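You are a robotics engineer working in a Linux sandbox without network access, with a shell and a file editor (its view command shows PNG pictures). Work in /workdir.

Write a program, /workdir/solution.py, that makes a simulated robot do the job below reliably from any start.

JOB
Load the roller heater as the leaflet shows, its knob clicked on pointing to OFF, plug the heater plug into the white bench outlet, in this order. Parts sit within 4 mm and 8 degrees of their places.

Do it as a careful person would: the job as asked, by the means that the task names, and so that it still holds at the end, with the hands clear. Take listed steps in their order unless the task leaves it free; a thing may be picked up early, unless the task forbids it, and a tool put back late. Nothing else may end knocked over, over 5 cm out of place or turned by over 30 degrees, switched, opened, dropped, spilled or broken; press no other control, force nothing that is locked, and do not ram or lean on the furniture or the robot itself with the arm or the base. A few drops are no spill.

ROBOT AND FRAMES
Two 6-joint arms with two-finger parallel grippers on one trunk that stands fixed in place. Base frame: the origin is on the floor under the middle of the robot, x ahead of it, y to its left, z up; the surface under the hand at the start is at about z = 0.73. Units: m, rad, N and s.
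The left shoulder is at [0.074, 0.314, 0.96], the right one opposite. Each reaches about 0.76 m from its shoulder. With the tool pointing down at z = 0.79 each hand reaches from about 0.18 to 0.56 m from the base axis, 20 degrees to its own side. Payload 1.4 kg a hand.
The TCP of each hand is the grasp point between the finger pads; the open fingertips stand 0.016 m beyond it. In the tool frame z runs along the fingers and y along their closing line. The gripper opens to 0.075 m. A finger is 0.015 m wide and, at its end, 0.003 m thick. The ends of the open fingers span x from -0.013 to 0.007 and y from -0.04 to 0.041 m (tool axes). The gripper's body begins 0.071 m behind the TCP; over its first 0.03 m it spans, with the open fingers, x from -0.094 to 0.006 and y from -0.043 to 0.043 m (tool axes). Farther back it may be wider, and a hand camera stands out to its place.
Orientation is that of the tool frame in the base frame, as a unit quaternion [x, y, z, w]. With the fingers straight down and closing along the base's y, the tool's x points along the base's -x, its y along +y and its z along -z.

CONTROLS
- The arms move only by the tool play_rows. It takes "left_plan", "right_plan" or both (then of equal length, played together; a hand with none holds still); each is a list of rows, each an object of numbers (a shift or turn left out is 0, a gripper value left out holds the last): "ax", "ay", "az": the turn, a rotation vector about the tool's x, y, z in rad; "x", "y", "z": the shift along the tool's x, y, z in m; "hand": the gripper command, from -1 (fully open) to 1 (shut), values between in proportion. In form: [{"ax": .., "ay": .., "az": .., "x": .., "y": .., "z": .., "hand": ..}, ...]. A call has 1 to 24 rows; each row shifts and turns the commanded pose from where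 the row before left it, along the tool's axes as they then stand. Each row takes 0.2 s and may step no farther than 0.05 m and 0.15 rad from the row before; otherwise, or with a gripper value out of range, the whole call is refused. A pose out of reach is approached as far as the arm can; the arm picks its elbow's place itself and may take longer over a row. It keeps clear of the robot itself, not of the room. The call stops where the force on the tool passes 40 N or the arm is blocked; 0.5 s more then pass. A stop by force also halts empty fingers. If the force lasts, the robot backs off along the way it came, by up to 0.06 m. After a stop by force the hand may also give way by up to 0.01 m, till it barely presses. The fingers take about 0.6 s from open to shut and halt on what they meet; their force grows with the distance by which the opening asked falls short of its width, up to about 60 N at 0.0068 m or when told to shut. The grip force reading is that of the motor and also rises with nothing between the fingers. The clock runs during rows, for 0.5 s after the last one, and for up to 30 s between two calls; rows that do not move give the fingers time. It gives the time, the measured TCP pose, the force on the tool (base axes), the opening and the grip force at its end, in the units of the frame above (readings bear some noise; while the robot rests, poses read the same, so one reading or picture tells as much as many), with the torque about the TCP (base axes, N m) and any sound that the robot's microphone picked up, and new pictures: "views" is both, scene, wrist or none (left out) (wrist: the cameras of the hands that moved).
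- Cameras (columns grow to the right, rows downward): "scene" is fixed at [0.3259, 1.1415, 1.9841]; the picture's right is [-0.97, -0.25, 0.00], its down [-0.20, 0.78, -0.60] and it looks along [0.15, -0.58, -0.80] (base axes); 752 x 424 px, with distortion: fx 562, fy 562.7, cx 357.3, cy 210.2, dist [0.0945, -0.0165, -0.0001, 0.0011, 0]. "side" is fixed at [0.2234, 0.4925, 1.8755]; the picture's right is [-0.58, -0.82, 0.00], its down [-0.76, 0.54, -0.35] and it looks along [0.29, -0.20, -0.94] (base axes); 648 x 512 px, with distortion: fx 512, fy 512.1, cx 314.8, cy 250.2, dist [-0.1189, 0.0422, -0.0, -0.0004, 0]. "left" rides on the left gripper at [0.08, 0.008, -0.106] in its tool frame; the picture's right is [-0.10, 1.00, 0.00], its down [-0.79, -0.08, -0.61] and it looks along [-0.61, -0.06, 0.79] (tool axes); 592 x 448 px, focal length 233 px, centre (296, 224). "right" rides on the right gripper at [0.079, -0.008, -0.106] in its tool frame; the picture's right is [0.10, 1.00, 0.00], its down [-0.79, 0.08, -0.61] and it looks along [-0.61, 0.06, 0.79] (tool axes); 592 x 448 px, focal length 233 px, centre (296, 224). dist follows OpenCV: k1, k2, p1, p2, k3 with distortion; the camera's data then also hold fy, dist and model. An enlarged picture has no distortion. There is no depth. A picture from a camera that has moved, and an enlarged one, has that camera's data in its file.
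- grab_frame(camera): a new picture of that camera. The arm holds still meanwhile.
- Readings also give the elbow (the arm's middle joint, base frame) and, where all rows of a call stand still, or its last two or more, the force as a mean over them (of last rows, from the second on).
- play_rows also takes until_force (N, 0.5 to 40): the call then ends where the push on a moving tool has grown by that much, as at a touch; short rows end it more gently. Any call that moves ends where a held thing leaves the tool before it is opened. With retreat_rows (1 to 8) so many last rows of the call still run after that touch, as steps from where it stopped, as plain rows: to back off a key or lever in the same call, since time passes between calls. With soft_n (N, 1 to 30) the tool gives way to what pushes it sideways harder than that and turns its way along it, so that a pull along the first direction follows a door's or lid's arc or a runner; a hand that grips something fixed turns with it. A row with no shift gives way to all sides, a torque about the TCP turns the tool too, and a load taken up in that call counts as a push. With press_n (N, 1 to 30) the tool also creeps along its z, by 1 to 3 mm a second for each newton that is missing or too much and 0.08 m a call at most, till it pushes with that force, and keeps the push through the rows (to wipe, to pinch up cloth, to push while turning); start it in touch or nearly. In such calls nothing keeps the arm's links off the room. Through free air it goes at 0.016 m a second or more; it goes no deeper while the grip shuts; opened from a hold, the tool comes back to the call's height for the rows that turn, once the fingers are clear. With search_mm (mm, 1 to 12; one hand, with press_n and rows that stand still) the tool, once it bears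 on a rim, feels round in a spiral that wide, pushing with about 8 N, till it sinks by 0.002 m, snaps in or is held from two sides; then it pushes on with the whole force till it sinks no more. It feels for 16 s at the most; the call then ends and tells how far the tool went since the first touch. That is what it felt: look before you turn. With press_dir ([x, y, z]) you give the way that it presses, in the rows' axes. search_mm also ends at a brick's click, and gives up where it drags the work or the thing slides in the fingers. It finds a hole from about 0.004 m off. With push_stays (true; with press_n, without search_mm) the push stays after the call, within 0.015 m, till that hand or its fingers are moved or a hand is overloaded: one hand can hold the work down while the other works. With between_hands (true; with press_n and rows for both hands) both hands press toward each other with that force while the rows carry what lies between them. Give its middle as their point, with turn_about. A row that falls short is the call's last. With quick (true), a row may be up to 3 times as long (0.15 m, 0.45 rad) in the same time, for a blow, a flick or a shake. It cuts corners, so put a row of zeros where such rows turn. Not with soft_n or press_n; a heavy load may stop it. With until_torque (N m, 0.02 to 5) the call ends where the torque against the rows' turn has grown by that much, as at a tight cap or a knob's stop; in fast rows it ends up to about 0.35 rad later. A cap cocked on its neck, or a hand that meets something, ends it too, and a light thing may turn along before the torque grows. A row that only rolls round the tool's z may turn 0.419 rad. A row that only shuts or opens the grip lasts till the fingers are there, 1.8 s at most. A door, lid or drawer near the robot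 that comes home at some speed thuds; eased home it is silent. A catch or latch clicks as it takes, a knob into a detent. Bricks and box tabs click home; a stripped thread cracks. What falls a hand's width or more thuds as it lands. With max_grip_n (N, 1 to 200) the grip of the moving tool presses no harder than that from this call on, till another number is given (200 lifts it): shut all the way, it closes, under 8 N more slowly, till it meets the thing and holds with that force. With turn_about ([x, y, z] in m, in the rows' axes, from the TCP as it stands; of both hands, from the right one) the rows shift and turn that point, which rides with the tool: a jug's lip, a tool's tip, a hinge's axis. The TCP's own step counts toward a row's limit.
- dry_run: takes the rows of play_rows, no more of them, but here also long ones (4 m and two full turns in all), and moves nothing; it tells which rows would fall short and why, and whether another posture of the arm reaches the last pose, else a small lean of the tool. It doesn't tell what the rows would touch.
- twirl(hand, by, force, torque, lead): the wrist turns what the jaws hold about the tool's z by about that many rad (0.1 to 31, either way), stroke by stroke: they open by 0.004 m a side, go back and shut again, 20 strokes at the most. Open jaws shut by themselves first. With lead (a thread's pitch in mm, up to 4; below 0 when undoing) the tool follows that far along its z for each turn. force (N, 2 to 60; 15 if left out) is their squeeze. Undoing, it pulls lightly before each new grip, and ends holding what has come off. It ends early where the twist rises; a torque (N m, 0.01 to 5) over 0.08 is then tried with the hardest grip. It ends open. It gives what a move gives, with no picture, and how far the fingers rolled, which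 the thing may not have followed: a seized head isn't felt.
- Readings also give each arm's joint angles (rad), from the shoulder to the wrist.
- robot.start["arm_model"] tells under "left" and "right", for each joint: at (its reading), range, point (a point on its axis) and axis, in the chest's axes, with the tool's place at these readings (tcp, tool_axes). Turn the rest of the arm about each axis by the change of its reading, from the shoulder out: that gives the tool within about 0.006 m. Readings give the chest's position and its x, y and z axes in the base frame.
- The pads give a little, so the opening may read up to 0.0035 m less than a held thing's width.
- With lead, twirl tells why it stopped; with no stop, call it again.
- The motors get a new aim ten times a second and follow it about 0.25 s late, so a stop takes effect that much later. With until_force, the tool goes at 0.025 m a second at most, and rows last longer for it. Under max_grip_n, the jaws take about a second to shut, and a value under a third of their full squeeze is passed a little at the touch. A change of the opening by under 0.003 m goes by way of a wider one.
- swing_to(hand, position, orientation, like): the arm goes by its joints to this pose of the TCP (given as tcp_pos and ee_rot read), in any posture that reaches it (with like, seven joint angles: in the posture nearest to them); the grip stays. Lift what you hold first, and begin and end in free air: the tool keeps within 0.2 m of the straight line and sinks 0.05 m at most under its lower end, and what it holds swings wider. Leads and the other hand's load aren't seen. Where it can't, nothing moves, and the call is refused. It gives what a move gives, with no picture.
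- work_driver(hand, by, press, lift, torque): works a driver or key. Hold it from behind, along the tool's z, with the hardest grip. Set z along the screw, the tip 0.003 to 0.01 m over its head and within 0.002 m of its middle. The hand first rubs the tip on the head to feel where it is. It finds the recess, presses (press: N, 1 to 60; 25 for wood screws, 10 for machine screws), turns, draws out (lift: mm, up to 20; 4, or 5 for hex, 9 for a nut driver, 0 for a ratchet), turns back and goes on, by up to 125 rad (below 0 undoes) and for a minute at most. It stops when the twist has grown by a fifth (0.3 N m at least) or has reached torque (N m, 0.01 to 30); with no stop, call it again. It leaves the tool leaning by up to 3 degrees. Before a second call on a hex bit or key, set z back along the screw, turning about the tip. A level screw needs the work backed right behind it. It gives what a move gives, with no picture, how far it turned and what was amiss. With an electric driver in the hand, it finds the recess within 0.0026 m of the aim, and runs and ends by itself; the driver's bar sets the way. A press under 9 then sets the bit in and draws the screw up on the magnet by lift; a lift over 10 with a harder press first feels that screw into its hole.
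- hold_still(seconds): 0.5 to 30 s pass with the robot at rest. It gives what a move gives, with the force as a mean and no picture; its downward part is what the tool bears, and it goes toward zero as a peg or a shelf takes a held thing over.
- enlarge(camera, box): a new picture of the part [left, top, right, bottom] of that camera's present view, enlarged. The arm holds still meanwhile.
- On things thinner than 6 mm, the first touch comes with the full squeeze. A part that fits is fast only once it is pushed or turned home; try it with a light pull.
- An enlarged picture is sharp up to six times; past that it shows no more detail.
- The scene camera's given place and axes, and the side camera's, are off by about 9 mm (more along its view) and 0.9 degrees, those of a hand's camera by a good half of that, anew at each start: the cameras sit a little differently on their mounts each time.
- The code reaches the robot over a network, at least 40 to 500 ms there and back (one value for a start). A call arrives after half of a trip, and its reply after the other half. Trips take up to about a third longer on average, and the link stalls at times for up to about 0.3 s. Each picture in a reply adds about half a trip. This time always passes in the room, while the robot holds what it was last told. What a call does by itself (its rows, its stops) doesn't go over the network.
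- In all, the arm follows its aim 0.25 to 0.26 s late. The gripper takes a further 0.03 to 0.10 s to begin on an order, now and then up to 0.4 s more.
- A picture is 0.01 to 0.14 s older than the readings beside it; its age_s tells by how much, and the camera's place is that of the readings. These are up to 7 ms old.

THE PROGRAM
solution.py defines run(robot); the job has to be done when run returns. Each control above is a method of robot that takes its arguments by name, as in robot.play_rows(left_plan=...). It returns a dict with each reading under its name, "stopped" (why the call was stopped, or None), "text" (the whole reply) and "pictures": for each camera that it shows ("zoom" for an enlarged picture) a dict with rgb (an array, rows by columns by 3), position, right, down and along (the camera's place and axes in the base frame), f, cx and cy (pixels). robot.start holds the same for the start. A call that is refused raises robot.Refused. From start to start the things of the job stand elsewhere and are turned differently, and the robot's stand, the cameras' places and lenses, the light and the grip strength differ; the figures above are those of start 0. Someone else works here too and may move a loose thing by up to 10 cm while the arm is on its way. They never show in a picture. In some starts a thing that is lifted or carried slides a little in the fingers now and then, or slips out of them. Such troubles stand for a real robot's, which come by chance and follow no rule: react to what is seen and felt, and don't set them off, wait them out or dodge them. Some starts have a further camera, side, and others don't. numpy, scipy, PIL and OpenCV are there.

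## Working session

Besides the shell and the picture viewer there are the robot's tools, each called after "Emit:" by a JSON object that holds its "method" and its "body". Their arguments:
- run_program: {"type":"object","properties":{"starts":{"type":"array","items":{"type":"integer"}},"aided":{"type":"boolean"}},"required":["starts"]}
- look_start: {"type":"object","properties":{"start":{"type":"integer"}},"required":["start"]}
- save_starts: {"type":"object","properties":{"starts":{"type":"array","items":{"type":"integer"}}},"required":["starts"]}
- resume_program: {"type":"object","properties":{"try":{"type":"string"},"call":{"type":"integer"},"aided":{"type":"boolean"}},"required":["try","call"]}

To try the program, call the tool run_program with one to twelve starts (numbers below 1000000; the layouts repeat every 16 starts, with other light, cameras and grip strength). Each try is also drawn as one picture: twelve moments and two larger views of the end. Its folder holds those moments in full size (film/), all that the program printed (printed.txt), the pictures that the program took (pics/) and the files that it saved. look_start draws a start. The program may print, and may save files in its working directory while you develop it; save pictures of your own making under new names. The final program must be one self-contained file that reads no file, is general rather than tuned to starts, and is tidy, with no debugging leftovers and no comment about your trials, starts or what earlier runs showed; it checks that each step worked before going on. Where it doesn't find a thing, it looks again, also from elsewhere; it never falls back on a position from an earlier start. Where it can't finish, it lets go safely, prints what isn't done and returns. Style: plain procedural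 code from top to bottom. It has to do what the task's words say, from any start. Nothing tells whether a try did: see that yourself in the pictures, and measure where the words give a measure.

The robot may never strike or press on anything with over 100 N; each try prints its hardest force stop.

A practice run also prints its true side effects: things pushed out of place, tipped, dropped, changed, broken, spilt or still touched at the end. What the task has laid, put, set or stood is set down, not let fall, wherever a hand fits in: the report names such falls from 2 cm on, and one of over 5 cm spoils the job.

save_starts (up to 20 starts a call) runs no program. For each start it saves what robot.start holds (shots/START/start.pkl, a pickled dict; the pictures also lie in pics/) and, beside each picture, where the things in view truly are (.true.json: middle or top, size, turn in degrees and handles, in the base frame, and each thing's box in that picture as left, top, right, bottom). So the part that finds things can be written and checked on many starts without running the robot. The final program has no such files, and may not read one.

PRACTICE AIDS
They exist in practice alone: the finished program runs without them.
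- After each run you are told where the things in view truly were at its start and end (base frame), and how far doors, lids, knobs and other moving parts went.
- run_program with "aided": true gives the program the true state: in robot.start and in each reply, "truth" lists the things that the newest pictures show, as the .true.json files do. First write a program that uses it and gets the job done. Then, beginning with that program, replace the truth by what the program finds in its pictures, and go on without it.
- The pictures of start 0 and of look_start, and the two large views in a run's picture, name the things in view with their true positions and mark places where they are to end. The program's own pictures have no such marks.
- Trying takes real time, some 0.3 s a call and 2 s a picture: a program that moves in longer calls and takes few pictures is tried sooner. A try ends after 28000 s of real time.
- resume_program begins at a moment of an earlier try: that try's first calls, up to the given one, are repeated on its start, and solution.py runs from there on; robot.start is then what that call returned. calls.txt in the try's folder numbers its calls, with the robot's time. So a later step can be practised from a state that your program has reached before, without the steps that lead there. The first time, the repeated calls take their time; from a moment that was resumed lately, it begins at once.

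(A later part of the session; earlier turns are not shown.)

View /workdir/tmp/last.png

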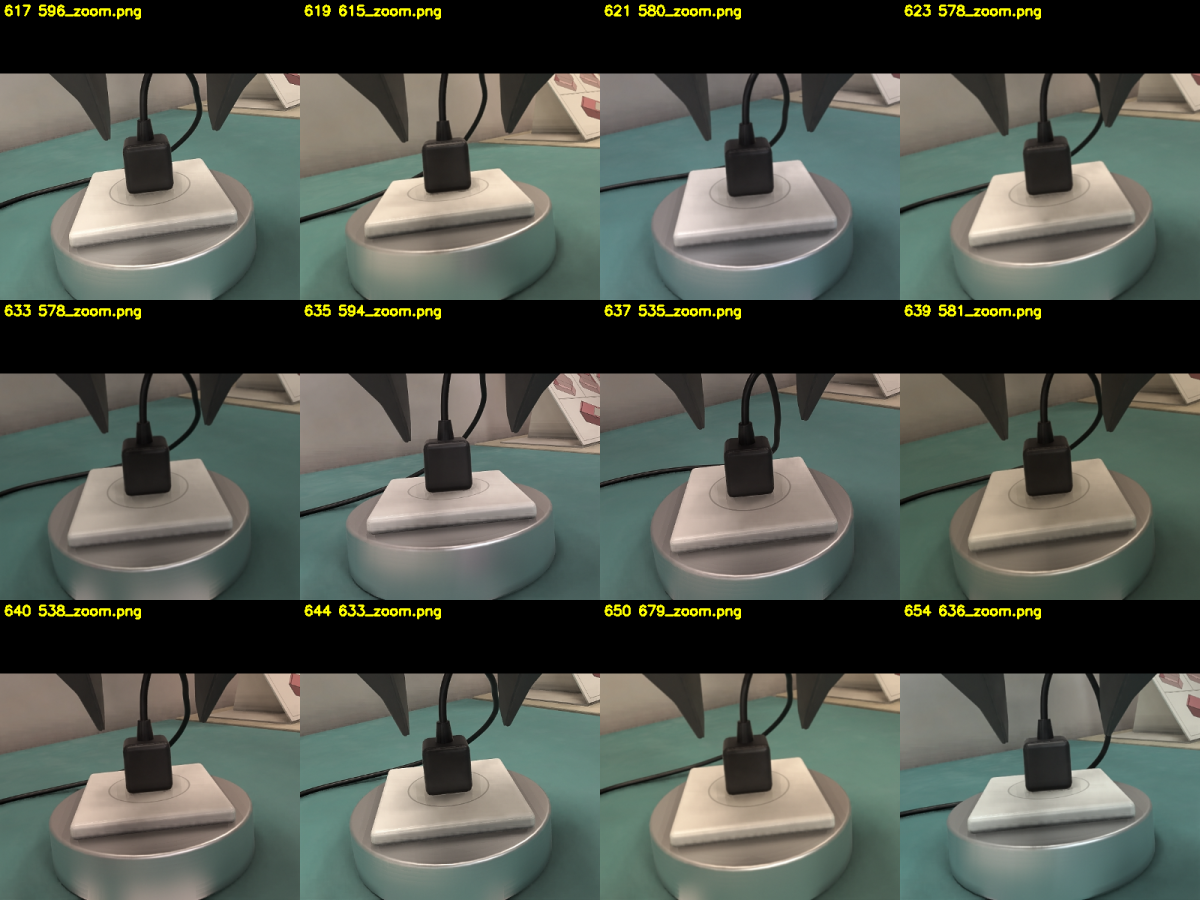

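```bash
cd /workdir && cat src/42_find.py src/44_things.py
```

```text
# ---------------------------------------------------------------- finding the loose things

def colours_of(view):
    """Masks of the colours in a picture, judged against the bench's, and its brightness."""
    if "colours" not in view:
        logs = np.log(view["image"] + 2) - np.log(bench_colour(view) + 2).astype(np.float32)
        red, blue, light = logs[..., 0] - logs[..., 1], logs[..., 2] - logs[..., 1], logs[..., 1]
        grey = (red > 0.13) & (red < 0.6) & (blue > -0.2) & (blue < 0.28)
        masks = {"large": (red > 0.38) & (blue > 0.28) & (blue > 0.58 * red),
                 "medium": (red > 0.55) & (blue > 0.1) & (blue < 0.58 * red),
                 "small": (red < 0.2) & (blue > 0.18), "pot": (red < -0.22) & (blue < 0.16),
                 "bench": (np.abs(red) < 0.13) & (np.abs(blue) < 0.1),
                 "white": grey & (light > 0.1), "black": grey & (light < -0.25) | (light < -0.9) & (blue < 0.3),
                 "light": light, "seen": view["mask"] == 0}
        view["colours"] = {name: mask.astype(np.float32) for name, mask in masks.items()}
    return view["colours"]


def flat_colours(view, grid, *names):
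    pixels = project(view, grid).astype(np.float32)
    return [sample(colours_of(view)[name], pixels, outside=0) for name in names]


def bench_grid(view, height, cell, reach=0.42):
    """A level grid over the part of the bench that is near the camera."""
    eye = view["pose"][:2, 3]
    return level_grid(np.maximum(eye - reach, (0.18, -0.45)), np.minimum(eye + reach, (0.92, 0.92)),
                      BENCH_Z + height, cell)


def well_seen(view, points, fineness=1.7):
    """Which points the camera sees from near enough and steeply enough to tell what stands there."""
    sight = points - view["pose"][:3, 3]
    distance = np.linalg.norm(sight, axis=-1)
    return (distance < 0.45) & (-sight[..., 2] > fineness * distance ** 2) & (-sight[..., 2] > 0.2 * distance)


def patches_in(mask, grid):
    """The rectangles round the patches of a mask on a grid: middle, long side as a vector, and short side."""
    cell, found = grid[1, 0, 0] - grid[0, 0, 0], []
    for outline in cv2.findContours(mask.astype(np.uint8), cv2.RETR_EXTERNAL, cv2.CHAIN_APPROX_NONE)[0]:
        corners = cv2.boxPoints(cv2.minAreaRect(outline))[:, ::-1] * cell + grid[0, 0, :2]
        short, long = sorted(np.diff(corners[:3], axis=0), key=np.linalg.norm)
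        found.append((corners.mean(0), long, np.linalg.norm(short)))
    return found


def standing_rollers(view):
    """Kinds and rough poses of rollers, by the white dot in a coloured top."""
    cell = 0.002
    grid = bench_grid(view, ROUND["large"][1], cell)
    light, seen, *masks = flat_colours(view, grid, "light", "seen", *ROWS)
    dot = averaged(light, disc(0.003, cell)) - averaged(light, disc(0.01, cell, 0.006))
    dot = np.clip(dot / 0.3, 0, 1) + 0.1 * dot
    dot *= (averaged(seen, disc(0.01, cell)) > 0.9) & well_seen(view, grid)
    scores = np.array([dot * averaged(mask, disc(ROUND[kind][0] - 0.002, cell, 0.0065))
                       for kind, mask in zip(ROWS, masks)])
    return [(list(ROWS)[scores[:, i, j].argmax()], pose_at((*grid[i, j, :2], BENCH_Z)))
            for i, j in peaks(scores.max(0), 0.4, 0.02 / cell)]


def unexplained(view, kind):
    """+1 where the picture has the colour of this kind of thing and -1 where it has another.

    It is 0 where the picture tells nothing: behind the hand, on known things and on what may be a white mark.
    """
    covered = dict(view, mask=view["mask"].copy())
    for thing in WORLD["things"]:
        if thing["kind"] == "cover":
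            mask_off(covered, carried(thing["pose"], np.transpose(combinations(*[(-1.3, 1.3)] * 3)) * HANDLE + HANDLE_Z * UP))
        elif thing["state"] != "held" and in_sight(view, carried(thing["pose"], points_of(thing["kind"]))).any():
            mask_off(covered, carried(thing["pose"], points_of(thing["kind"])))
    colours = colours_of(view)
    return (2 * colours["black" if kind == "knob" else kind] + colours["white"] - 1) * (covered["mask"] == 0)


def fallen(view, kind):
    """Find a round thing by its colour alone, however it rests; its ends may be swapped. Gives its fit, or None and 0."""
    radius, height = ROUND[kind]
    colour, grid = unexplained(view, kind), bench_grid(view, min(radius, height / 2), 0.004)
    likely = (sample(colour, project(view, grid), outside=0) > 0.5) & well_seen(view, grid) & off_heater(grid)
    places = grid[likely] * [1, 1, 0] + BENCH_Z * UP
    if not len(places):
        return None, 0
    inside = np.vstack([ring([0, 0, z], radius - 0.003, 8)[:, :3] for z in np.linspace(0.002, height - 0.002, 4)])
    trials = [pose_at(turn=yaw * UP) @ resting_poses(kind)[2] for yaw in np.arange(0, 180, 10) * DEGREE] + [pose_at()]
    scores = np.array([sample(colour, project(view, places[:, None] + carried(trial, inside)), outside=0).mean(1)
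                       for trial in trials])
    fits = [(None, 0)]
    while scores.max() > 0.15 and len(fits) < 13:
        k, best = np.unravel_index(scores.argmax(), scores.shape)
        fits += [fit_on_bench(view, kind, shifted(trials[k], places[best]) @ ends, widely=True)
                 for ends in (pose_at(), turned_over(kind))]
        scores[k, np.linalg.norm(places - places[best], axis=1) < 0.03] = 0
    note("fallen", kind, len(places), [round(fit[1], 2) for fit in fits[1:]])  #DBG
    return best_fit(fits)


def shows_top(view, kind, pose):
    """Whether the end that this pose takes for a round thing's top bears the white mark of the top."""
    if kind == "knob":
        return pointer_yaw(view, pose)[1] > 0.4
    radius, height = ROUND[kind]
    if kind == "pot":
        return flat_colours(view, carried(pose, ring(height * UP, 0.6 * radius, 12)[:, :3]), "pot")[0].mean() < 0.5
    dot, rim = (np.median(flat_colours(view, carried(pose, ring(height * UP, size, 12)[:, :3]), "light"))
                for size in (0.0015, radius - 0.003))
    return dot > rim + 0.35


def standing_pots(view):
    """Rough poses of the pot, by its round white label."""
    cell = 0.002
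    grid = bench_grid(view, ROUND["pot"][1], cell)
    white, seen = flat_colours(view, grid, "white", "seen")
    score = averaged(white, disc(0.016, cell)) - 1.5 * averaged(white, disc(0.024, cell, 0.018))
    score *= (averaged(seen, disc(0.022, cell)) > 0.95) & well_seen(view, grid)
    return [("pot", pose_at((*grid[cell][:2], BENCH_Z))) for cell in peaks(score, 0.45, 0.03 / cell)]


def pointer_yaw(view, pose):
    """Where the white line on the top of a knob points, and how much brighter than the rest of it it is."""
    angles, radii = np.meshgrid(np.arange(0, 360, 3) * DEGREE, np.linspace(0.005, 0.0115, 5), indexing="ij")
    points = np.stack([radii * np.cos(angles), radii * np.sin(angles), 0 * radii + POINTER_Z], -1)
    light = flat_colours(view, carried(pose, points.reshape(-1, 3)), "light")[0].reshape(radii.shape).mean(1)
    light = sum(np.roll(light, k) for k in range(-2, 3)) / 5
    return angles[light.argmax(), 0], light.max() - np.median(light)


def dark_lumps(view, height, radius):
    """Places on the bench where something black of this size stands."""
    cell = 0.002
    grid = bench_grid(view, height, cell)
    top, seen = flat_colours(view, grid, "black", "seen")
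    lump = np.minimum(top, flat_colours(view, grid - (height - 0.002) * UP, "black")[0])
    score = averaged(top + lump, disc(radius, cell)) / 2 - 1.5 * averaged(lump, disc(radius + 0.014, cell, radius + 0.006))
    score *= (averaged(seen, disc(radius + 0.008, cell)) > 0.95) & well_seen(view, grid)
    return [pose_at((*grid[cell][:2], BENCH_Z)) for cell in peaks(score, 0.45, 0.03 / cell)]


def standing_knobs(view):
    found = []
    for pose in dark_lumps(view, ROUND["knob"][1], 0.014):
        yaw, contrast = pointer_yaw(view, pose)
        if contrast > 0.4:
            found.append(("knob", pose @ pose_at(turn=yaw * UP)))
    return found


def lying_plugs(view):
    """Rough poses of the plug, round pin up, by its black body between the cord and the bright pins."""
    found = []
    for lump in dark_lumps(view, 2 * PLUG[0], 0.012):
        trials = np.array([lump @ pose_at(turn=yaw * UP) @ resting_poses("plug")[0] for yaw in np.arange(0, 360, 5) * DEGREE])
        cord = [(0, 0, 2 * PLUG[2] + z) for z in np.linspace(0.004, 0.02, 5)]
        pins = [(*pin, -z) for pin in [ROUND_PIN] + BLADES for z in np.linspace(0.003, 0.015, 4)]
        black = flat_colours(view, carried(trials, cord), "black")[0].mean(1)
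        metal = 1 - sum(flat_colours(view, carried(trials, pins), "black", "bench")).mean(1)
        found.append(("plug", trials[(black + 2 * metal).argmax()]))
    return found


def covers(view):
    """Rough poses of the cover, by its pink handle."""
    grid = bench_grid(view, HANDLE_Z, 0.002, 0.5)
    pink = (flat_colours(view, grid, "medium")[0] > 0.5) & well_seen(view, grid, 1.0)
    return [("cover", pose_at((*middle, BENCH_Z), np.arctan2(-long[0], long[1]) * UP))
            for middle, long, short in patches_in(pink, grid) if 0.06 < np.linalg.norm(long) < 0.125 and 0.01 < short < 0.07]


def outlets(view):
    """Rough poses of the outlet, by three dark holes in a white plate."""
    cell = 0.001
    rough = bench_grid(view, OUTLET_Z, 0.004)
    white = averaged(flat_colours(view, rough, "white")[0], disc(0.036, 0.004)) * well_seen(view, rough)
    found = []
    for middle in [rough[place] for place in peaks(white, 0.8, 15)[:6]]:
        grid = level_grid(middle - 0.04, middle + 0.04, middle[2], cell)
        light = flat_colours(view, grid, "light")[0]
        dark = np.clip(averaged(light, disc(0.005, cell, 0.0035)) - averaged(light, disc(0.0015, cell)), -1, 0.5)
        trials = [pose_at(turn=yaw * UP) for yaw in np.arange(0, 360, 6) * DEGREE]
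        scores = np.array([np.min([np.roll(dark, -np.round(carried(trial, (*hole, 0))[:2] / cell).astype(int), (0, 1))
                                   for hole in [ROUND_PIN] + BLADES], 0)[15:-15, 15:-15] for trial in trials])
        for k in np.argsort(-scores.max((1, 2)))[:1]:
            if scores[k].max() > 0.05:
                place = grid[15:, 15:][np.unravel_index(scores[k].argmax(), scores[k].shape)]
                found += [("outlet", shifted(trials[(k + third * 20) % 60], place)) for third in range(3)]
    return found


def posts(but=None):
    """The upright round things, as far as they hide others."""
    return [(*thing["pose"][:2, 3], ROUND[thing["kind"]][0], thing["pose"][2, 3],
             thing["pose"][2, 3] + ROUND[thing["kind"]][1])
            for thing in WORLD["things"] if thing is not but and thing["kind"] in ROUND and upright(thing["pose"])
            and thing["state"] != "held"]


def peg_posts():
    return [(*carried(WORLD["heater"], (x, y, 0))[:2], ROWS[kind]["peg"] + 0.001, BENCH_Z, BENCH_Z + PEG_TOP)
            for kind, x, y in PEGS]


def fit_cover(view, pose, spread, axes):
    """The clear cover shows best by its pink tint. If it isn't where expected, its handle is sought first."""
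    pink = cv2.GaussianBlur(view["image"] @ np.float32([2.5, -5, 2.5]), (0, 0), 0.7)
    on_handle = cv2.dilate((pink > 100).astype(np.uint8), np.ones((7, 7)))
    view = dict(view, image=np.dstack([pink] * 3), mask=view["mask"] * (1 - on_handle))
    handle, loose = pose @ pose_at(HANDLE_Z * UP), 0.25 * spread[5]
    best, share = fit_or_seek(view, cover_edges, handle, spread, 0.004, (), axes, enough=0)
    if share < 0.9:
        handle = fit_or_seek(dict(view, image=view["image"] / 3), handle_edges, handle, [0.006] * 3 + [0.003, 0.003, loose],
                             0.01, (), enough=0.9)[0]
        for tip, turn in ((0, 0), (0, -loose), (0, loose), (-0.035, 0), (0.035, 0)):
            fitted, met = fit_or_seek(view, cover_edges, handle @ pose_at(turn=(0, tip, turn)), spread, 0.004, (), axes, enough=0)
            if met > max(share + 0.02 + 1.5 * abs(tip), 0.55):
                best, share = fitted, met
    return best @ pose_at(-HANDLE_Z * UP), share


def fit_thing(view, kind, pose, spread, search=0.004, but=None, axes=AXES, enough=0.75):
    """Fit a thing's edges from a pose that is off by about search. Gives the pose and the share of edges met."""
    if kind == "cover":
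        return fit_cover(view, pose, spread, axes)
    return fit_or_seek(view, model_of(kind), pose, spread, search, posts(but) + peg_posts(), axes, enough)


# ---------------------------------------------------------------- the list of things
# A thing has a kind, a pose, a state ("loose", "held" or "placed") and the quality of its last sighting.

def blocks_of(thing):
    kind, pose = thing["kind"], thing["pose"]
    if kind == "cover":
        return [block(pose, COVER[0], COVER[1], 0, pose[2, 3] + 2 * COVER[2]),
                block(pose, HANDLE[0], HANDLE[1], 0, pose[2, 3] + HANDLE_Z + HANDLE[2])]
    if kind == "outlet":
        return [block(pose, 0, 0, OUTLET_BASE, pose[2, 3] - 0.008), block(pose, OUTLET_PLATE, OUTLET_PLATE, 0, pose[2, 3])]
    radius, (low, high) = girth_of(kind), carried(pose, [(0, 0, z) for z in span_of(kind)])
    axis = pose_at((low + high) / 2, np.arctan2(*(high - low)[1::-1]) * UP)
    top = max(low[2], high[2]) + radius * np.hypot(*pose[:2, 2])
    cord = [block(axis, 0.03, 0, 0.006, BENCH_Z + 0.016, (0.06, 0))] if kind == "plug" and not upright(pose) else []
    return [block(axis, np.hypot(*(high - low)[:2]) / 2, 0, radius, top)] + cord


def girth_of(kind):
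    return ROUND[kind][0] if kind in ROUND else {"plug": PLUG[0] + 0.002, "cover": COVER[0], "outlet": OUTLET_BASE}[kind]


def span_of(kind):
    return (0, ROUND[kind][1]) if kind in ROUND else {"plug": (-PIN_LENGTH, 2 * PLUG[2]), "cover": (0, 2 * HANDLE_Z),
                                                     "outlet": (0, 0)}[kind]


def points_of(kind):
    """Points on the outside of a thing, in its frame."""
    if kind == "cover":
        x, y, z = combinations(np.linspace(-1, 1, 11), np.linspace(-1, 1, 15), (0, 2))
        return (np.c_[x, y, z] * COVER)[np.maximum(np.abs(x), np.abs(y)) > 0.99]
    return np.vstack([ring([0, 0, z], girth_of(kind), 10)[:, :3] for z in np.linspace(*span_of(kind), 3)])


def middle_of(thing):
    return carried(thing["pose"], (0, 0, sum(span_of(thing["kind"])) / 2))


def things_of(kind, *states):
    return [thing for thing in WORLD["things"] if thing["kind"] == kind and (not states or thing["state"] in states)]


def forget(thing):
    WORLD["things"] = [kept for kept in WORLD["things"] if kept is not thing]
    WORLD["lost"] = middle_of(thing)


def note_fall(hand):
    """The hand's load has slipped out: it has to be found again, and so has all that it may have knocked."""
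    place = tool_of(hand)[:3, 3]
    for thing in WORLD["things"]:
        near = np.linalg.norm((middle_of(thing) - place)[:2]) < 0.15
        if thing is ARMS[hand]["load"] or near and thing["state"] == "loose" and thing["kind"] in ROUND:
            forget(thing)
    WORLD["lost"], ARMS[hand]["load"] = place, None


def fit_on_bench(view, kind, pose, search=0.004, but=None, widely=False):
    """Fit a thing that rests on the bench as it does in this pose; widely, allowing for an arm that is far off.

    A poor fit is tried again: a roller from nearer and farther, the plug lying on each of its other sides.
    """
    turn = 1e-4 if upright(pose) and (kind in ROWS or kind == "pot") else 0.2
    height, tilt, enough = (search, 0.02, 0.75) if widely else (0.002, 0.005, 0)
    away, fits = unit((pose - view["pose"])[:3, 3] * [1, 1, 0]), []
    others = ([shifted(pose, more * away) for more in (0.012, -0.012)] if kind in ROWS else
              [pose @ pose_at(turn=k * np.pi / 2 * UP) for k in (1, 2, 3)] if kind == "plug" else [])
    for guess in [pose] + others:
        fits.append(fit_thing(view, kind, guess, [search, search, height, tilt, tilt, turn], search, but, enough=enough))
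        if fits[0][1] > 0.85:
            break
    return best_fit(fits)


def confirmed(view, kind, pose, share):
    """Whether a fit met enough edges. Bright light washes out those of the pot's lid, so its colour counts too."""
    if kind == "pot" and upright(pose) and share > 0.3:
        side = ring(pose[:3, 3] + ROUND[kind][1] / 2 * UP, ROUND[kind][0], 24)
        if flat_colours(view, side[facing(side, view["pose"][:3, 3]), :3], kind)[0].sum() > 4:
            return True
    return share > 0.55


def grounded(kind, pose):
    """The pose of a thing on the bench without the error in height that the camera's posture has put into it."""
    resting = min(resting_poses(kind), key=lambda resting: np.linalg.norm((resting - pose)[2, :3] * [1, 1, 10]))
    error = pose[2, 3] - resting[2, 3] - BENCH_Z
    return shifted(pose, -error * UP) if abs(error) < 0.012 else pose


def off_heater(points):
    return distances(points * [1, 1, 0] + (BENCH_Z + 0.03) * UP, heater_blocks()) > 0


def notice(view):
    """Bring the list of things up to date by a picture."""
    for old in WORLD["things"]:
        old["missed"] += bool(well_seen(view, middle_of(old)) & in_sight(view, middle_of(old)))
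    add_sightings(view, [standing_rollers, standing_pots, standing_knobs, lying_plugs, covers, outlets])


def add_sightings(view, detectors):
    sightings = []
    for detect in detectors:
        for kind, pose in detect(view):
            if not off_heater(pose[None, :3, 3])[0]:
                continue
            thing = {"kind": kind, "pose": pose, "state": "loose"}
            known = next((old for old in WORLD["things"] if overlap(old, thing)), None)
            pose, share = fit_on_bench(view, kind, pose, 0.012 if kind == "cover" else 0.004, known)
            thing["pose"] = pose if kind == "outlet" else grounded(kind, pose)
            thing["quality"] = share / np.linalg.norm(middle_of(thing) - view["pose"][:3, 3]) ** 0.5
            if confirmed(view, kind, pose, share) and (kind not in ROWS or shows_top(view, kind, pose)):
                sightings.append(thing)
    for new in sorted(sightings, key=lambda thing: thing["quality"]):
        rivals = [old for old in WORLD["things"] if overlap(old, new)]
        same = [old for old in rivals if old["kind"] == new["kind"]]
        if any(old["state"] != "loose" for old in rivals):
            continue
        if same:
            moved = np.linalg.norm(middle_of(new) - middle_of(same[0])) > 0.01
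            same[0].update(new if moved or new["quality"] > same[0]["quality"] else {}, missed=0)
        elif all(new["quality"] > old["quality"] or old["missed"] > 1 for old in rivals):
            WORLD["things"] = [old for old in WORLD["things"] if not overlap(old, new)] + [dict(new, missed=0)]
    for kind, count in COUNTS.items():
        while len(things_of(kind)) > count:
            forget(max(things_of(kind, "loose"), key=lambda thing: (thing["missed"], -thing["quality"])))


def overlap(one, two):
    apart = np.linalg.norm((middle_of(one) - middle_of(two))[:2])
    return "held" not in (one["state"], two["state"]) and apart < 0.8 * (girth_of(one["kind"]) + girth_of(two["kind"]))


def missing():
    return [kind for kind, count in COUNTS.items() if len(things_of(kind)) < count]
```

```bash
cd /workdir && cat src/55_plan.py; sed -n 1,30p src/40_calib.py; cat ex/drop2.py; cat ex/full.py; cat harness.py
```

```text
# ---------------------------------------------------------------- choosing grasps
# A table of grasps gives for each: the tool's pose in the thing's frame as it closes ("tool") and once the pads
# have turned the thing square to them ("hold"), the width gripped, the fingers' gap before that, and a dislike.

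LEAVING_SLACK = 0.006    # how much wider than a thing the fingers open to let it go


def symmetries_of(kind):
    """Turns about its own axis that leave a thing as good as before."""
    count = 36 if kind in ROWS or kind == "pot" else 2 if kind == "cover" else 1
    return tool_pose((0, 0, 0), np.arange(count) * 2 * np.pi / count, np.pi)


def grasp_table(contact, heading, pitch, roll, beyond, width, dislike, slack=0.014):
    """Grasps that meet the thing at a point of contact, which lies by beyond past the TCP."""
    heading, pitch, roll = (angle * DEGREE for angle in np.broadcast_arrays(heading, pitch, roll))
    skew = np.abs(roll) < 1
    tool = tool_pose(contact, heading, pitch, roll)
    hold = tool_pose(contact, heading, np.where(skew, np.arctan2(np.sin(pitch) * np.cos(roll), np.cos(pitch)), pitch),
                     roll * ~skew)
    back = -np.reshape(beyond, (-1, 1))
    return {"tool": shifted(tool, back * tool[:, :3, 2]), "hold": shifted(hold, back * hold[:, :3, 2]),
            "width": width + 0 * pitch, "gap": np.minimum(width + slack + 0 * pitch, OPEN_GAP), "dislike": dislike}


def over_floor(floor, pitch, beyond):
    """The height of the point of contact at which the fingertips end at this floor."""
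    return floor + (FINGERTIP[2] - beyond) * np.cos(pitch * DEGREE) + FINGERTIP[0] * np.sin(pitch * DEGREE)


def usual_grasps(kind):
    if kind == "cover":
        way, pitch, beyond = combinations((0, 1, 2), np.arange(12, 77, 4), (0.008, 0.011))
        contact = np.c_[0 * way, -0.02 * (way > 1), over_floor(2 * COVER[2] + 0.0035, pitch, beyond)]
        return grasp_table(contact, 90 * (way > 0), pitch, 0, beyond, np.where(way > 0, 2 * HANDLE[0], 2 * HANDLE[1]),
                           ((pitch - 36) / 16) ** 2 + 100 * beyond + way / 4)
    if kind == "plug":
        heading, lean, beyond, slack = combinations((0, 90, 180, 270), np.arange(25, 56, 5), (0.008, 0.012), (0.014, 0.008))
        return grasp_table((0, 0, 0.008), heading, 90 + lean, 0, beyond, np.where(heading % 180, 2 * PLUG[0], 2 * PLUG[1]),
                           np.abs(lean - 45) / 20 + 100 * (beyond - 0.008) + 150 * (0.014 - slack), slack)
    radius, height = ROUND[kind]
    if kind == "knob":
        heading, pitch = combinations(np.arange(0, 360, 10), np.arange(0, 56, 5))
        return grasp_table(np.outer(over_floor(0.0045, pitch, 0.009), UP), heading, pitch, 0, 0.009, 2 * radius,
                           np.abs(pitch - 20) / 30)
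    pitch, beyond, down = combinations(np.arange(10, 71, 4), (0, 0.005, 0.01), (0.012, 0.006))
    return grasp_table(np.outer(height - down, UP), 0, pitch, 0, beyond, 2 * radius,
                       np.abs(pitch - 34) / 40 + 150 * beyond + 150 * (0.012 - down))


def skew_grasps(radius, height):
    """Grasps with the camera rolled aside. The upper pad meets the roller's rim, which stays there as the roller turns."""
    heading, pitch, roll, beyond, rim = combinations((0, 3, 7), np.arange(53, 78, 3), np.r_[-45:-19:5, 20:46:5],
                                                     (0.004, 0.008), (0.008, 0.005))
    down = (rim + radius * np.sin(np.abs(roll) * DEGREE)) / np.cos(roll * DEGREE)
    table = grasp_table(np.outer(height - down, UP), heading, pitch, roll, beyond, 2 * radius,
                        np.abs(roll) / 12 + 200 * (beyond - 0.004) + 200 * (0.008 - rim), 0.014 + 0.00045 * np.abs(roll))
    return dict(table, hold=shifted(table["hold"], np.outer(down - rim, UP)))


def all_grasps(kind, pose):
    """The usual grasps and more: skew ones for a thing that stands far off, and all round one that has fallen."""
    tables = [usual_grasps(kind)]
    if kind == "plug":
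        heading, pitch, roll = combinations((0, 90, 180, 270), np.arange(45, 136, 15), (0, 180))
        width = np.where(heading % 180, 2 * PLUG[0], 2 * PLUG[1])
        tables.append(grasp_table((0, 0, PLUG[2]), heading, pitch, roll, 0.01, width, 1 + 0 * pitch))
    elif kind in ROWS and upright(pose):
        tables.append(skew_grasps(*ROUND[kind]))
    elif kind in ROUND and not upright(pose):
        radius, height = ROUND[kind]
        headings = np.arange(0, 360, 10) if kind == "knob" else [0]
        heading, pitch, roll, beyond = combinations(headings, np.r_[36:64:4, 70:141:10], (0, 180), (0.006, 0.011))
        contact = np.outer(height * (0.5 + 0.2 * (pitch < 65) - 0.2 * (pitch > 115)), UP)
        tables.append(grasp_table(contact, heading, pitch, roll, beyond, 2 * radius, 100 * beyond))
        heading, roll, beyond = combinations(headings, (-90, 90), (0.006, 0.011))
        tables.append(grasp_table((0, 0, height / 2), heading, 90, roll, beyond, height, 1 + 100 * beyond))
    return {name: np.concatenate([table[name] for table in tables]) for name in tables[0]}


def rating(hand, tools, gap, blocks, lift=0.008, least=0.0015):
    """How good tool poses are for coming down to them from lift above: zero at best, minus infinity at worst."""
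    result = np.full(tools.shape[:-2], -np.inf)
    tools = tools.reshape(-1, 4, 4)
    joints = true_joints(hand, shifted(tools, lift * UP))
    index = np.flatnonzero(((joints > JOINT_LOW - 0.1) & (joints < JOINT_HIGH + 0.1)).all(1) & (tools[:, 2, 2] < -0.15))
    room = np.minimum(joint_room(hand, tools[index]), joint_room(hand, shifted(tools[index], lift * UP)))
    index, room = index[room > 0], room[room > 0]
    if len(index):
        local = hand_points(hand, gap)
        points, tips = carried(tools[index], local), local[:, 2] > -0.015
        away = distances(points, blocks)
        touching = away.min(1) < least
        away[:, tips] = distances(points[:, tips] + 0.01 * UP, blocks)
        cost = (3 * np.log1p(np.exp(-away / 0.003).sum(1)) + 2 * np.exp(-room / 0.1)
                + 2 * np.exp(-(STRAIGHT_ELBOW - joints[index, 2]) ** 2 / 0.15) + 0.3 * (joints[index, 4:] ** 2).sum(1))
        result.flat[index] = np.where(touching, -np.inf, -cost)
    return result


def lift_for(kind, pose):
    """From how high above a pose a thing has to come straight down to it."""
    return ENTRY[kind] + 0.016 if upright(pose) and pose[2, 3] > BENCH_Z + 0.015 else 0.008


def ratings_at(hand, thing, pose, grasps, gaps):
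    """These grasps of a thing at a pose, in each of its symmetric turns, with their ratings."""
    kind = thing["kind"]
    tools = pose @ symmetries_of(kind)[None] @ grasps[:, None]
    blocks = obstacles(but=thing) + (blocks_of(dict(thing, pose=pose))[:1] if kind == "cover" else [])
    rated = np.full(tools.shape[:2], -np.inf)
    for gap in np.unique(gaps):
        rated[gaps == gap] = rating(hand, tools[gaps == gap], min(gap, OPEN_GAP), blocks, lift_for(kind, pose))
    return tools, rated


def takings(hand, thing, start, table):
    """Those grasps of a table that can take a thing at start, each with its best tool pose and its rating."""
    tools, rated = ratings_at(hand, thing, start, table["tool"], table["gap"])
    table = dict(table, tool=tools[np.arange(len(tools)), rated.argmax(1)], rating=rated.max(1) - table["dislike"])
    return {name: column[np.isfinite(table["rating"])] for name, column in table.items()}


def best_of(hand, thing, table, goal):
    """The row of these takings that serves best to put the thing at its goal, if it has one."""
    total = table["rating"]
    if not len(total):
        return {"rating": -np.inf}
    if goal is not None:
        total = total + ratings_at(hand, thing, goal, table["hold"], table["width"] + LEAVING_SLACK)[1].max(1)
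    return dict({name: column[total.argmax()] for name, column in table.items()}, rating=total.max())


def best_grasp(hand, thing, start, goal=None):
    """The grasp that serves best to take a thing from start to goal. The plug has no goal when it is to be passed on."""
    kind = thing["kind"]
    best = best_of(hand, thing, takings(hand, thing, start, usual_grasps(kind)), goal)
    if best["rating"] > -3 or kind == "plug" and goal is None:
        return best
    return max(best, best_of(hand, thing, takings(hand, thing, start, all_grasps(kind, start)), goal),
               key=lambda grasp: grasp["rating"])


# ---------------------------------------------------------------- calibration
# An arm's errors: six joint offsets, six joint compliances, the shift and turn of its camera on the mount,
# and the height and the two tilts of the trunk, which both arms share.

USUAL_ERRORS = np.array([0, 3, 8, 12, 0, 8] + [0, 1, 1.55, 7.5, 12.5, 0] + [0] * 6 + [-3.5, 0, -16]) / 1000
ERROR_SPREAD = np.array([28, 14, 16, 45, 32, 40] + [0.1, 0.5, 0.7, 2, 2.5, 1] + [4, 4, 7.5] + [7] * 3 + [2, 5, 5]) / 1000
HEATER_SPREAD = np.array([0.05, 0.05, 0.001, 1e-5, 1e-5, 0.1])
SIGHTING_NOISE = np.diag([0.0004] * 3 + [0.001] * 3) ** 2


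def fingertips_in(view, gap):
    """Pixels of the two fingertips, seen against a bright background, or None."""
    grey = view["image"].mean(2)
    tips = carried(view["tool"], [(FINGERTIP[0], sign * (gap / 2 + FINGERTIP[1]), FINGERTIP[2]) for sign in (-1, 1)])
    span = int(0.13 * view["f"])
    found = []
    for column, row in project(view, tips).astype(int):
        patch = grey[max(row - span, 0):row + span, max(column - span, 0):column + span]
        dark, bright = np.percentile(patch, (5, 60))
        _, labels, stats, _ = cv2.connectedComponentsWithStats((patch < (dark + bright) / 2).astype(np.uint8))
        if bright < dark + 25 or not labels[-1].any():
            return None
        finger = np.bincount(labels[-1][labels[-1] > 0]).argmax()
        top = stats[finger, cv2.CC_STAT_TOP]
        if top < 3 or (labels[top:top + 4] == finger).sum() > 0.16 * view["f"]:
            return None
        middle = np.nonzero(labels[top:top + 4] == finger)[1].mean()
        above, below = patch[top - 1:top + 1, int(round(middle))]
        fraction = np.clip((above - (dark + bright) / 2) / max(above - below, 1), 0, 1)
        found.append((middle + max(column - span, 0), top - 1 + fraction + max(row - span, 0)))
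def experiment(robot):
    """practice only: open the fingers in mid-carry now and then"""
    rng=np.random.default_rng(int(abs(robot.start["pictures"]["left"]["rgb"].astype(float).sum())))
    real=robot._r;state={"armed":False}
    class Dropper:
        start=real.start;Refused=real.Refused
        def __getattr__(s,name): return getattr(real,name)
        def play_rows(s,**k):
            key="left_plan" if "left_plan" in k else "right_plan";hand=key[:-5];rows=k[key]
            if state["armed"] and ARMS[hand]["load"] is not None and len(rows)>=14:
                state["armed"]=False;n=int(rng.integers(7,len(rows)-1))
                real.play_rows(**{key:rows[:n]+[dict(rows[n],hand=-0.9),rows[n+1],{}]});_LOG["n"]+=1
                r=dict(real.play_rows(**{key:[{}]}));r["stopped"]=f"DROP row {n} ({hand} hand): the held thing left the tool"
                note("text: DROP",ARMS[hand]["load"]["kind"],n)
                return r
            return real.play_rows(**k)
    robot._r=Dropper()
    lp=globals()["load_part"];pi=globals()["plug_in"]
    def lp2(robot,kind,x,y):
        state["armed"]=rng.random()<(0.4 if kind in ROWS else 0.8)
        if not lp(robot,kind,x,y):
            note("text: FAILED",kind);COUNTS[kind]-=1
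            for t in things_of(kind,"loose"): forget(t)
            WORLD["lost"]=None
        return True
    def pi2(robot):
        state["armed"]=True
        return pi(robot)
    se=globals()["search"]
    def se2(robot):
        if not se(robot):
            for kind in missing(): note("text: GONE",kind);COUNTS[kind]=len(things_of(kind))
    globals().update(load_part=lp2,plug_in=pi2,search=se2)
    run_job(robot)
def experiment(robot):
    run_job(robot)

# ---- development harness
import pickle as _pk, time as _time
np.set_printoptions(precision=2, suppress=True, linewidth=200)
_LOG = {"t": 0.0, "n": 0, "truth": None}
def note(*a):
    with open("log.txt", "a") as f:
        print("%6.1f #%d c%.0f" % (_LOG["t"], _LOG["n"], _time.process_time()), *[round(float(x), 4) if isinstance(x, (float, np.floating)) else x for x in a], file=f)
def _light(x):
    if isinstance(x, dict): return {k: (np.round(v).astype(np.uint8) if k == "image" else _light(v)) for k, v in x.items()}
    if isinstance(x, list): return [_light(v) for v in x]
    return x
def dump(tag, **data):
    data = _light(data); data.update(ARMS=ARMS, WORLD=WORLD, truth=_LOG["truth"], n=_LOG["n"])
    _pk.dump(data, open("d%04d_%s.pkl" % (_LOG["n"], tag), "wb"))
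class _Spy:
    def __init__(self, robot): self._r = robot; self.start = robot.start; self.Refused = robot.Refused
    def __getattr__(self, name):
        f = getattr(self._r, name)
        def call(**k):
            r = f(**k); _LOG["n"] += 1; _LOG["t"] = r.get("time_s", _LOG["t"]); _LOG["truth"] = r.get("truth", _LOG["truth"]); _LOG["reply"] = r
            extra = [l for l in r["text"].split("\n") if not l.startswith(("left_", "right_", "time_s", "chest", "left joints", "right joints")) and l.strip() and "stops so far" not in l]
            if name not in ("grab_frame", "enlarge") and extra: note("  text:", " | ".join(extra)[:330])
            return r
        return call
```

```bash
cd /workdir && for d in runs/0[2-4]*; do [ -f $d/log.txt ] || continue; grep -q "DROP\|TUMBLE" $d/log.txt && continue; grep -H " lost " $d/log.txt | sed 's/runs.//; s/.log.txt//' | cut -c1-110; done | tail -60; echo; ls -d runs/0[2-4]*/log.txt | wc -l
```

```text
038_start402: 401.0 #216 c53 lost left medium 0.0 [0.42 0.01 0.92]
038_start407: 533.2 #270 c68 lost left small 0.0003 [0.49 0.06 0.91]
038_start414: 857.5 #427 c114 lost left cover 0.0 [0.43 0.44 0.9 ]
040_start414: 964.7 #537 c42 lost left cover 0.0009 [0.56 0.56 0.88]
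043_start522: 308.0 #187 c16 lost right large 0.0002 [ 0.68 -0.13  0.85]
043_start522: 449.4 #259 c26 lost left large 0.0016 [0.4  0.06 0.83]

77
```

```bash
cd /workdir && for d in runs/0*; do [ -f $d/log.txt ] || continue; grep -q "DROP\|TUMBLE" $d/log.txt && continue; grep -H "left the tool" $d/log.txt | sed 's/runs.//; s/.log.txt//' | cut -c1-200; done | tail -40; cat ex/tumble.py
```

```text
016_start9: 302.8 #167 c46   text: heard: thud | stopped in row 11 (left hand): the held thing left the tool; the commanded pose is now the measured one
016_start9: 302.8 #167 c46 resync left stopped in row 11 (left hand): the held thing left the tool; the commanded pose is now the measured one True [ 3.  -1.2  0.8]
038_start402: 401.0 #216 c53   text: heard: thud, thud | stopped in row 12 (left hand): the held thing left the tool; the commanded pose is now the measured one
038_start402: 401.0 #216 c53 resync left stopped in row 12 (left hand): the held thing left the tool; the commanded pose is now the measured one [-2.   0.  -0.6]
038_start407: 533.2 #270 c68   text: heard: thud | stopped in row 13 (left hand): the held thing left the tool; the commanded pose is now the measured one
038_start407: 533.2 #270 c68 resync left stopped in row 13 (left hand): the held thing left the tool; the commanded pose is now the measured one [ 0.1  0.3 -0.4]
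038_start414: 857.5 #427 c114   text: heard: thud, thud | stopped in row 19 (left hand): the held thing left the tool; the commanded pose is now the measured one
038_start414: 857.5 #427 c114 resync left stopped in row 19 (left hand): the held thing left the tool; the commanded pose is now the measured one [0.3 0.9 0.2]
040_start414: 964.7 #537 c42   text: stopped in row 17 (left hand): the held thing left the tool; the commanded pose is now the measured one
040_start414: 964.7 #537 c42 resync left stopped in row 17 (left hand): the held thing left the tool; the commanded pose is now the measured one [-0.7  0.3  0.2]
043_start522: 308.0 #187 c16   text: stopped in row 9 (right hand): the held thing left the tool; the commanded pose is now the measured one
043_start522: 308.0 #187 c16 resync right stopped in row 9 (right hand): the held thing left the tool; the commanded pose is now the measured one [-3.  -1.1  0. ]
043_start522: 449.4 #259 c26   text: stopped in row 10 (left hand): the held thing left the tool; the commanded pose is now the measured one
043_start522: 449.4 #259 c26 resync left stopped in row 10 (left hand): the held thing left the tool; the commanded pose is now the measured one [ 0.2 -0.5  0. ]
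def tumble(robot, thing, k, rng):
    """practice only: lay a thing on its side (2) or head (3)"""
    kind=thing["kind"]
    best=(-np.inf,None,None)
    for hand in ARMS:
        table=takings(hand,thing,thing["pose"],all_grasps(kind,pose_at(turn=(1.5,0,0))))
        if not len(table["rating"]): continue
        spots=free_spots(thing,hand,resting_poses(kind)[k])
        for i in rng.permutation(len(spots))[:16]:
            s=best_of(hand,thing,table,spots[i])["rating"]+rng.uniform(0,2)
            if s>best[0]: best=(s,hand,spots[i])
    note("text: TUMBLE",kind,k,best[0],best[1])
    ag=globals()["all_grasps"];globals()["all_grasps"]=lambda k,p:ag(k,pose_at(turn=(1.5,0,0)))
    got=best[1] and take(robot,best[1],thing,best[2]);globals()["all_grasps"]=ag
    if got:
        ok=set_down(robot,best[1],best[2])
        if not ok: put_away(robot,best[1])
        note("text: TUMBLED",kind,ok,thing["pose"][:3,3],thing["pose"][:3,2])
        return ok
def experiment(robot):
    rng=np.random.default_rng(int(abs(robot.start["pictures"]["left"]["rgb"].astype(float).sum())))
    lp=globals()["load_part"];count={}
    def lp2(robot,kind,x,y):
        count[kind]=count.get(kind,0)+1
        if kind in ROUND and count[kind]==COUNTS[kind] and things_of(kind,"loose"):
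            thing=things_of(kind,"loose")[0]
            if tumble(robot,thing,2,rng) and rng.random()<0.5: tumble(robot,thing,3,rng)
            forget(thing)
        return lp(robot,kind,x,y)
    globals()["load_part"]=lp2
    run_job(robot)
```

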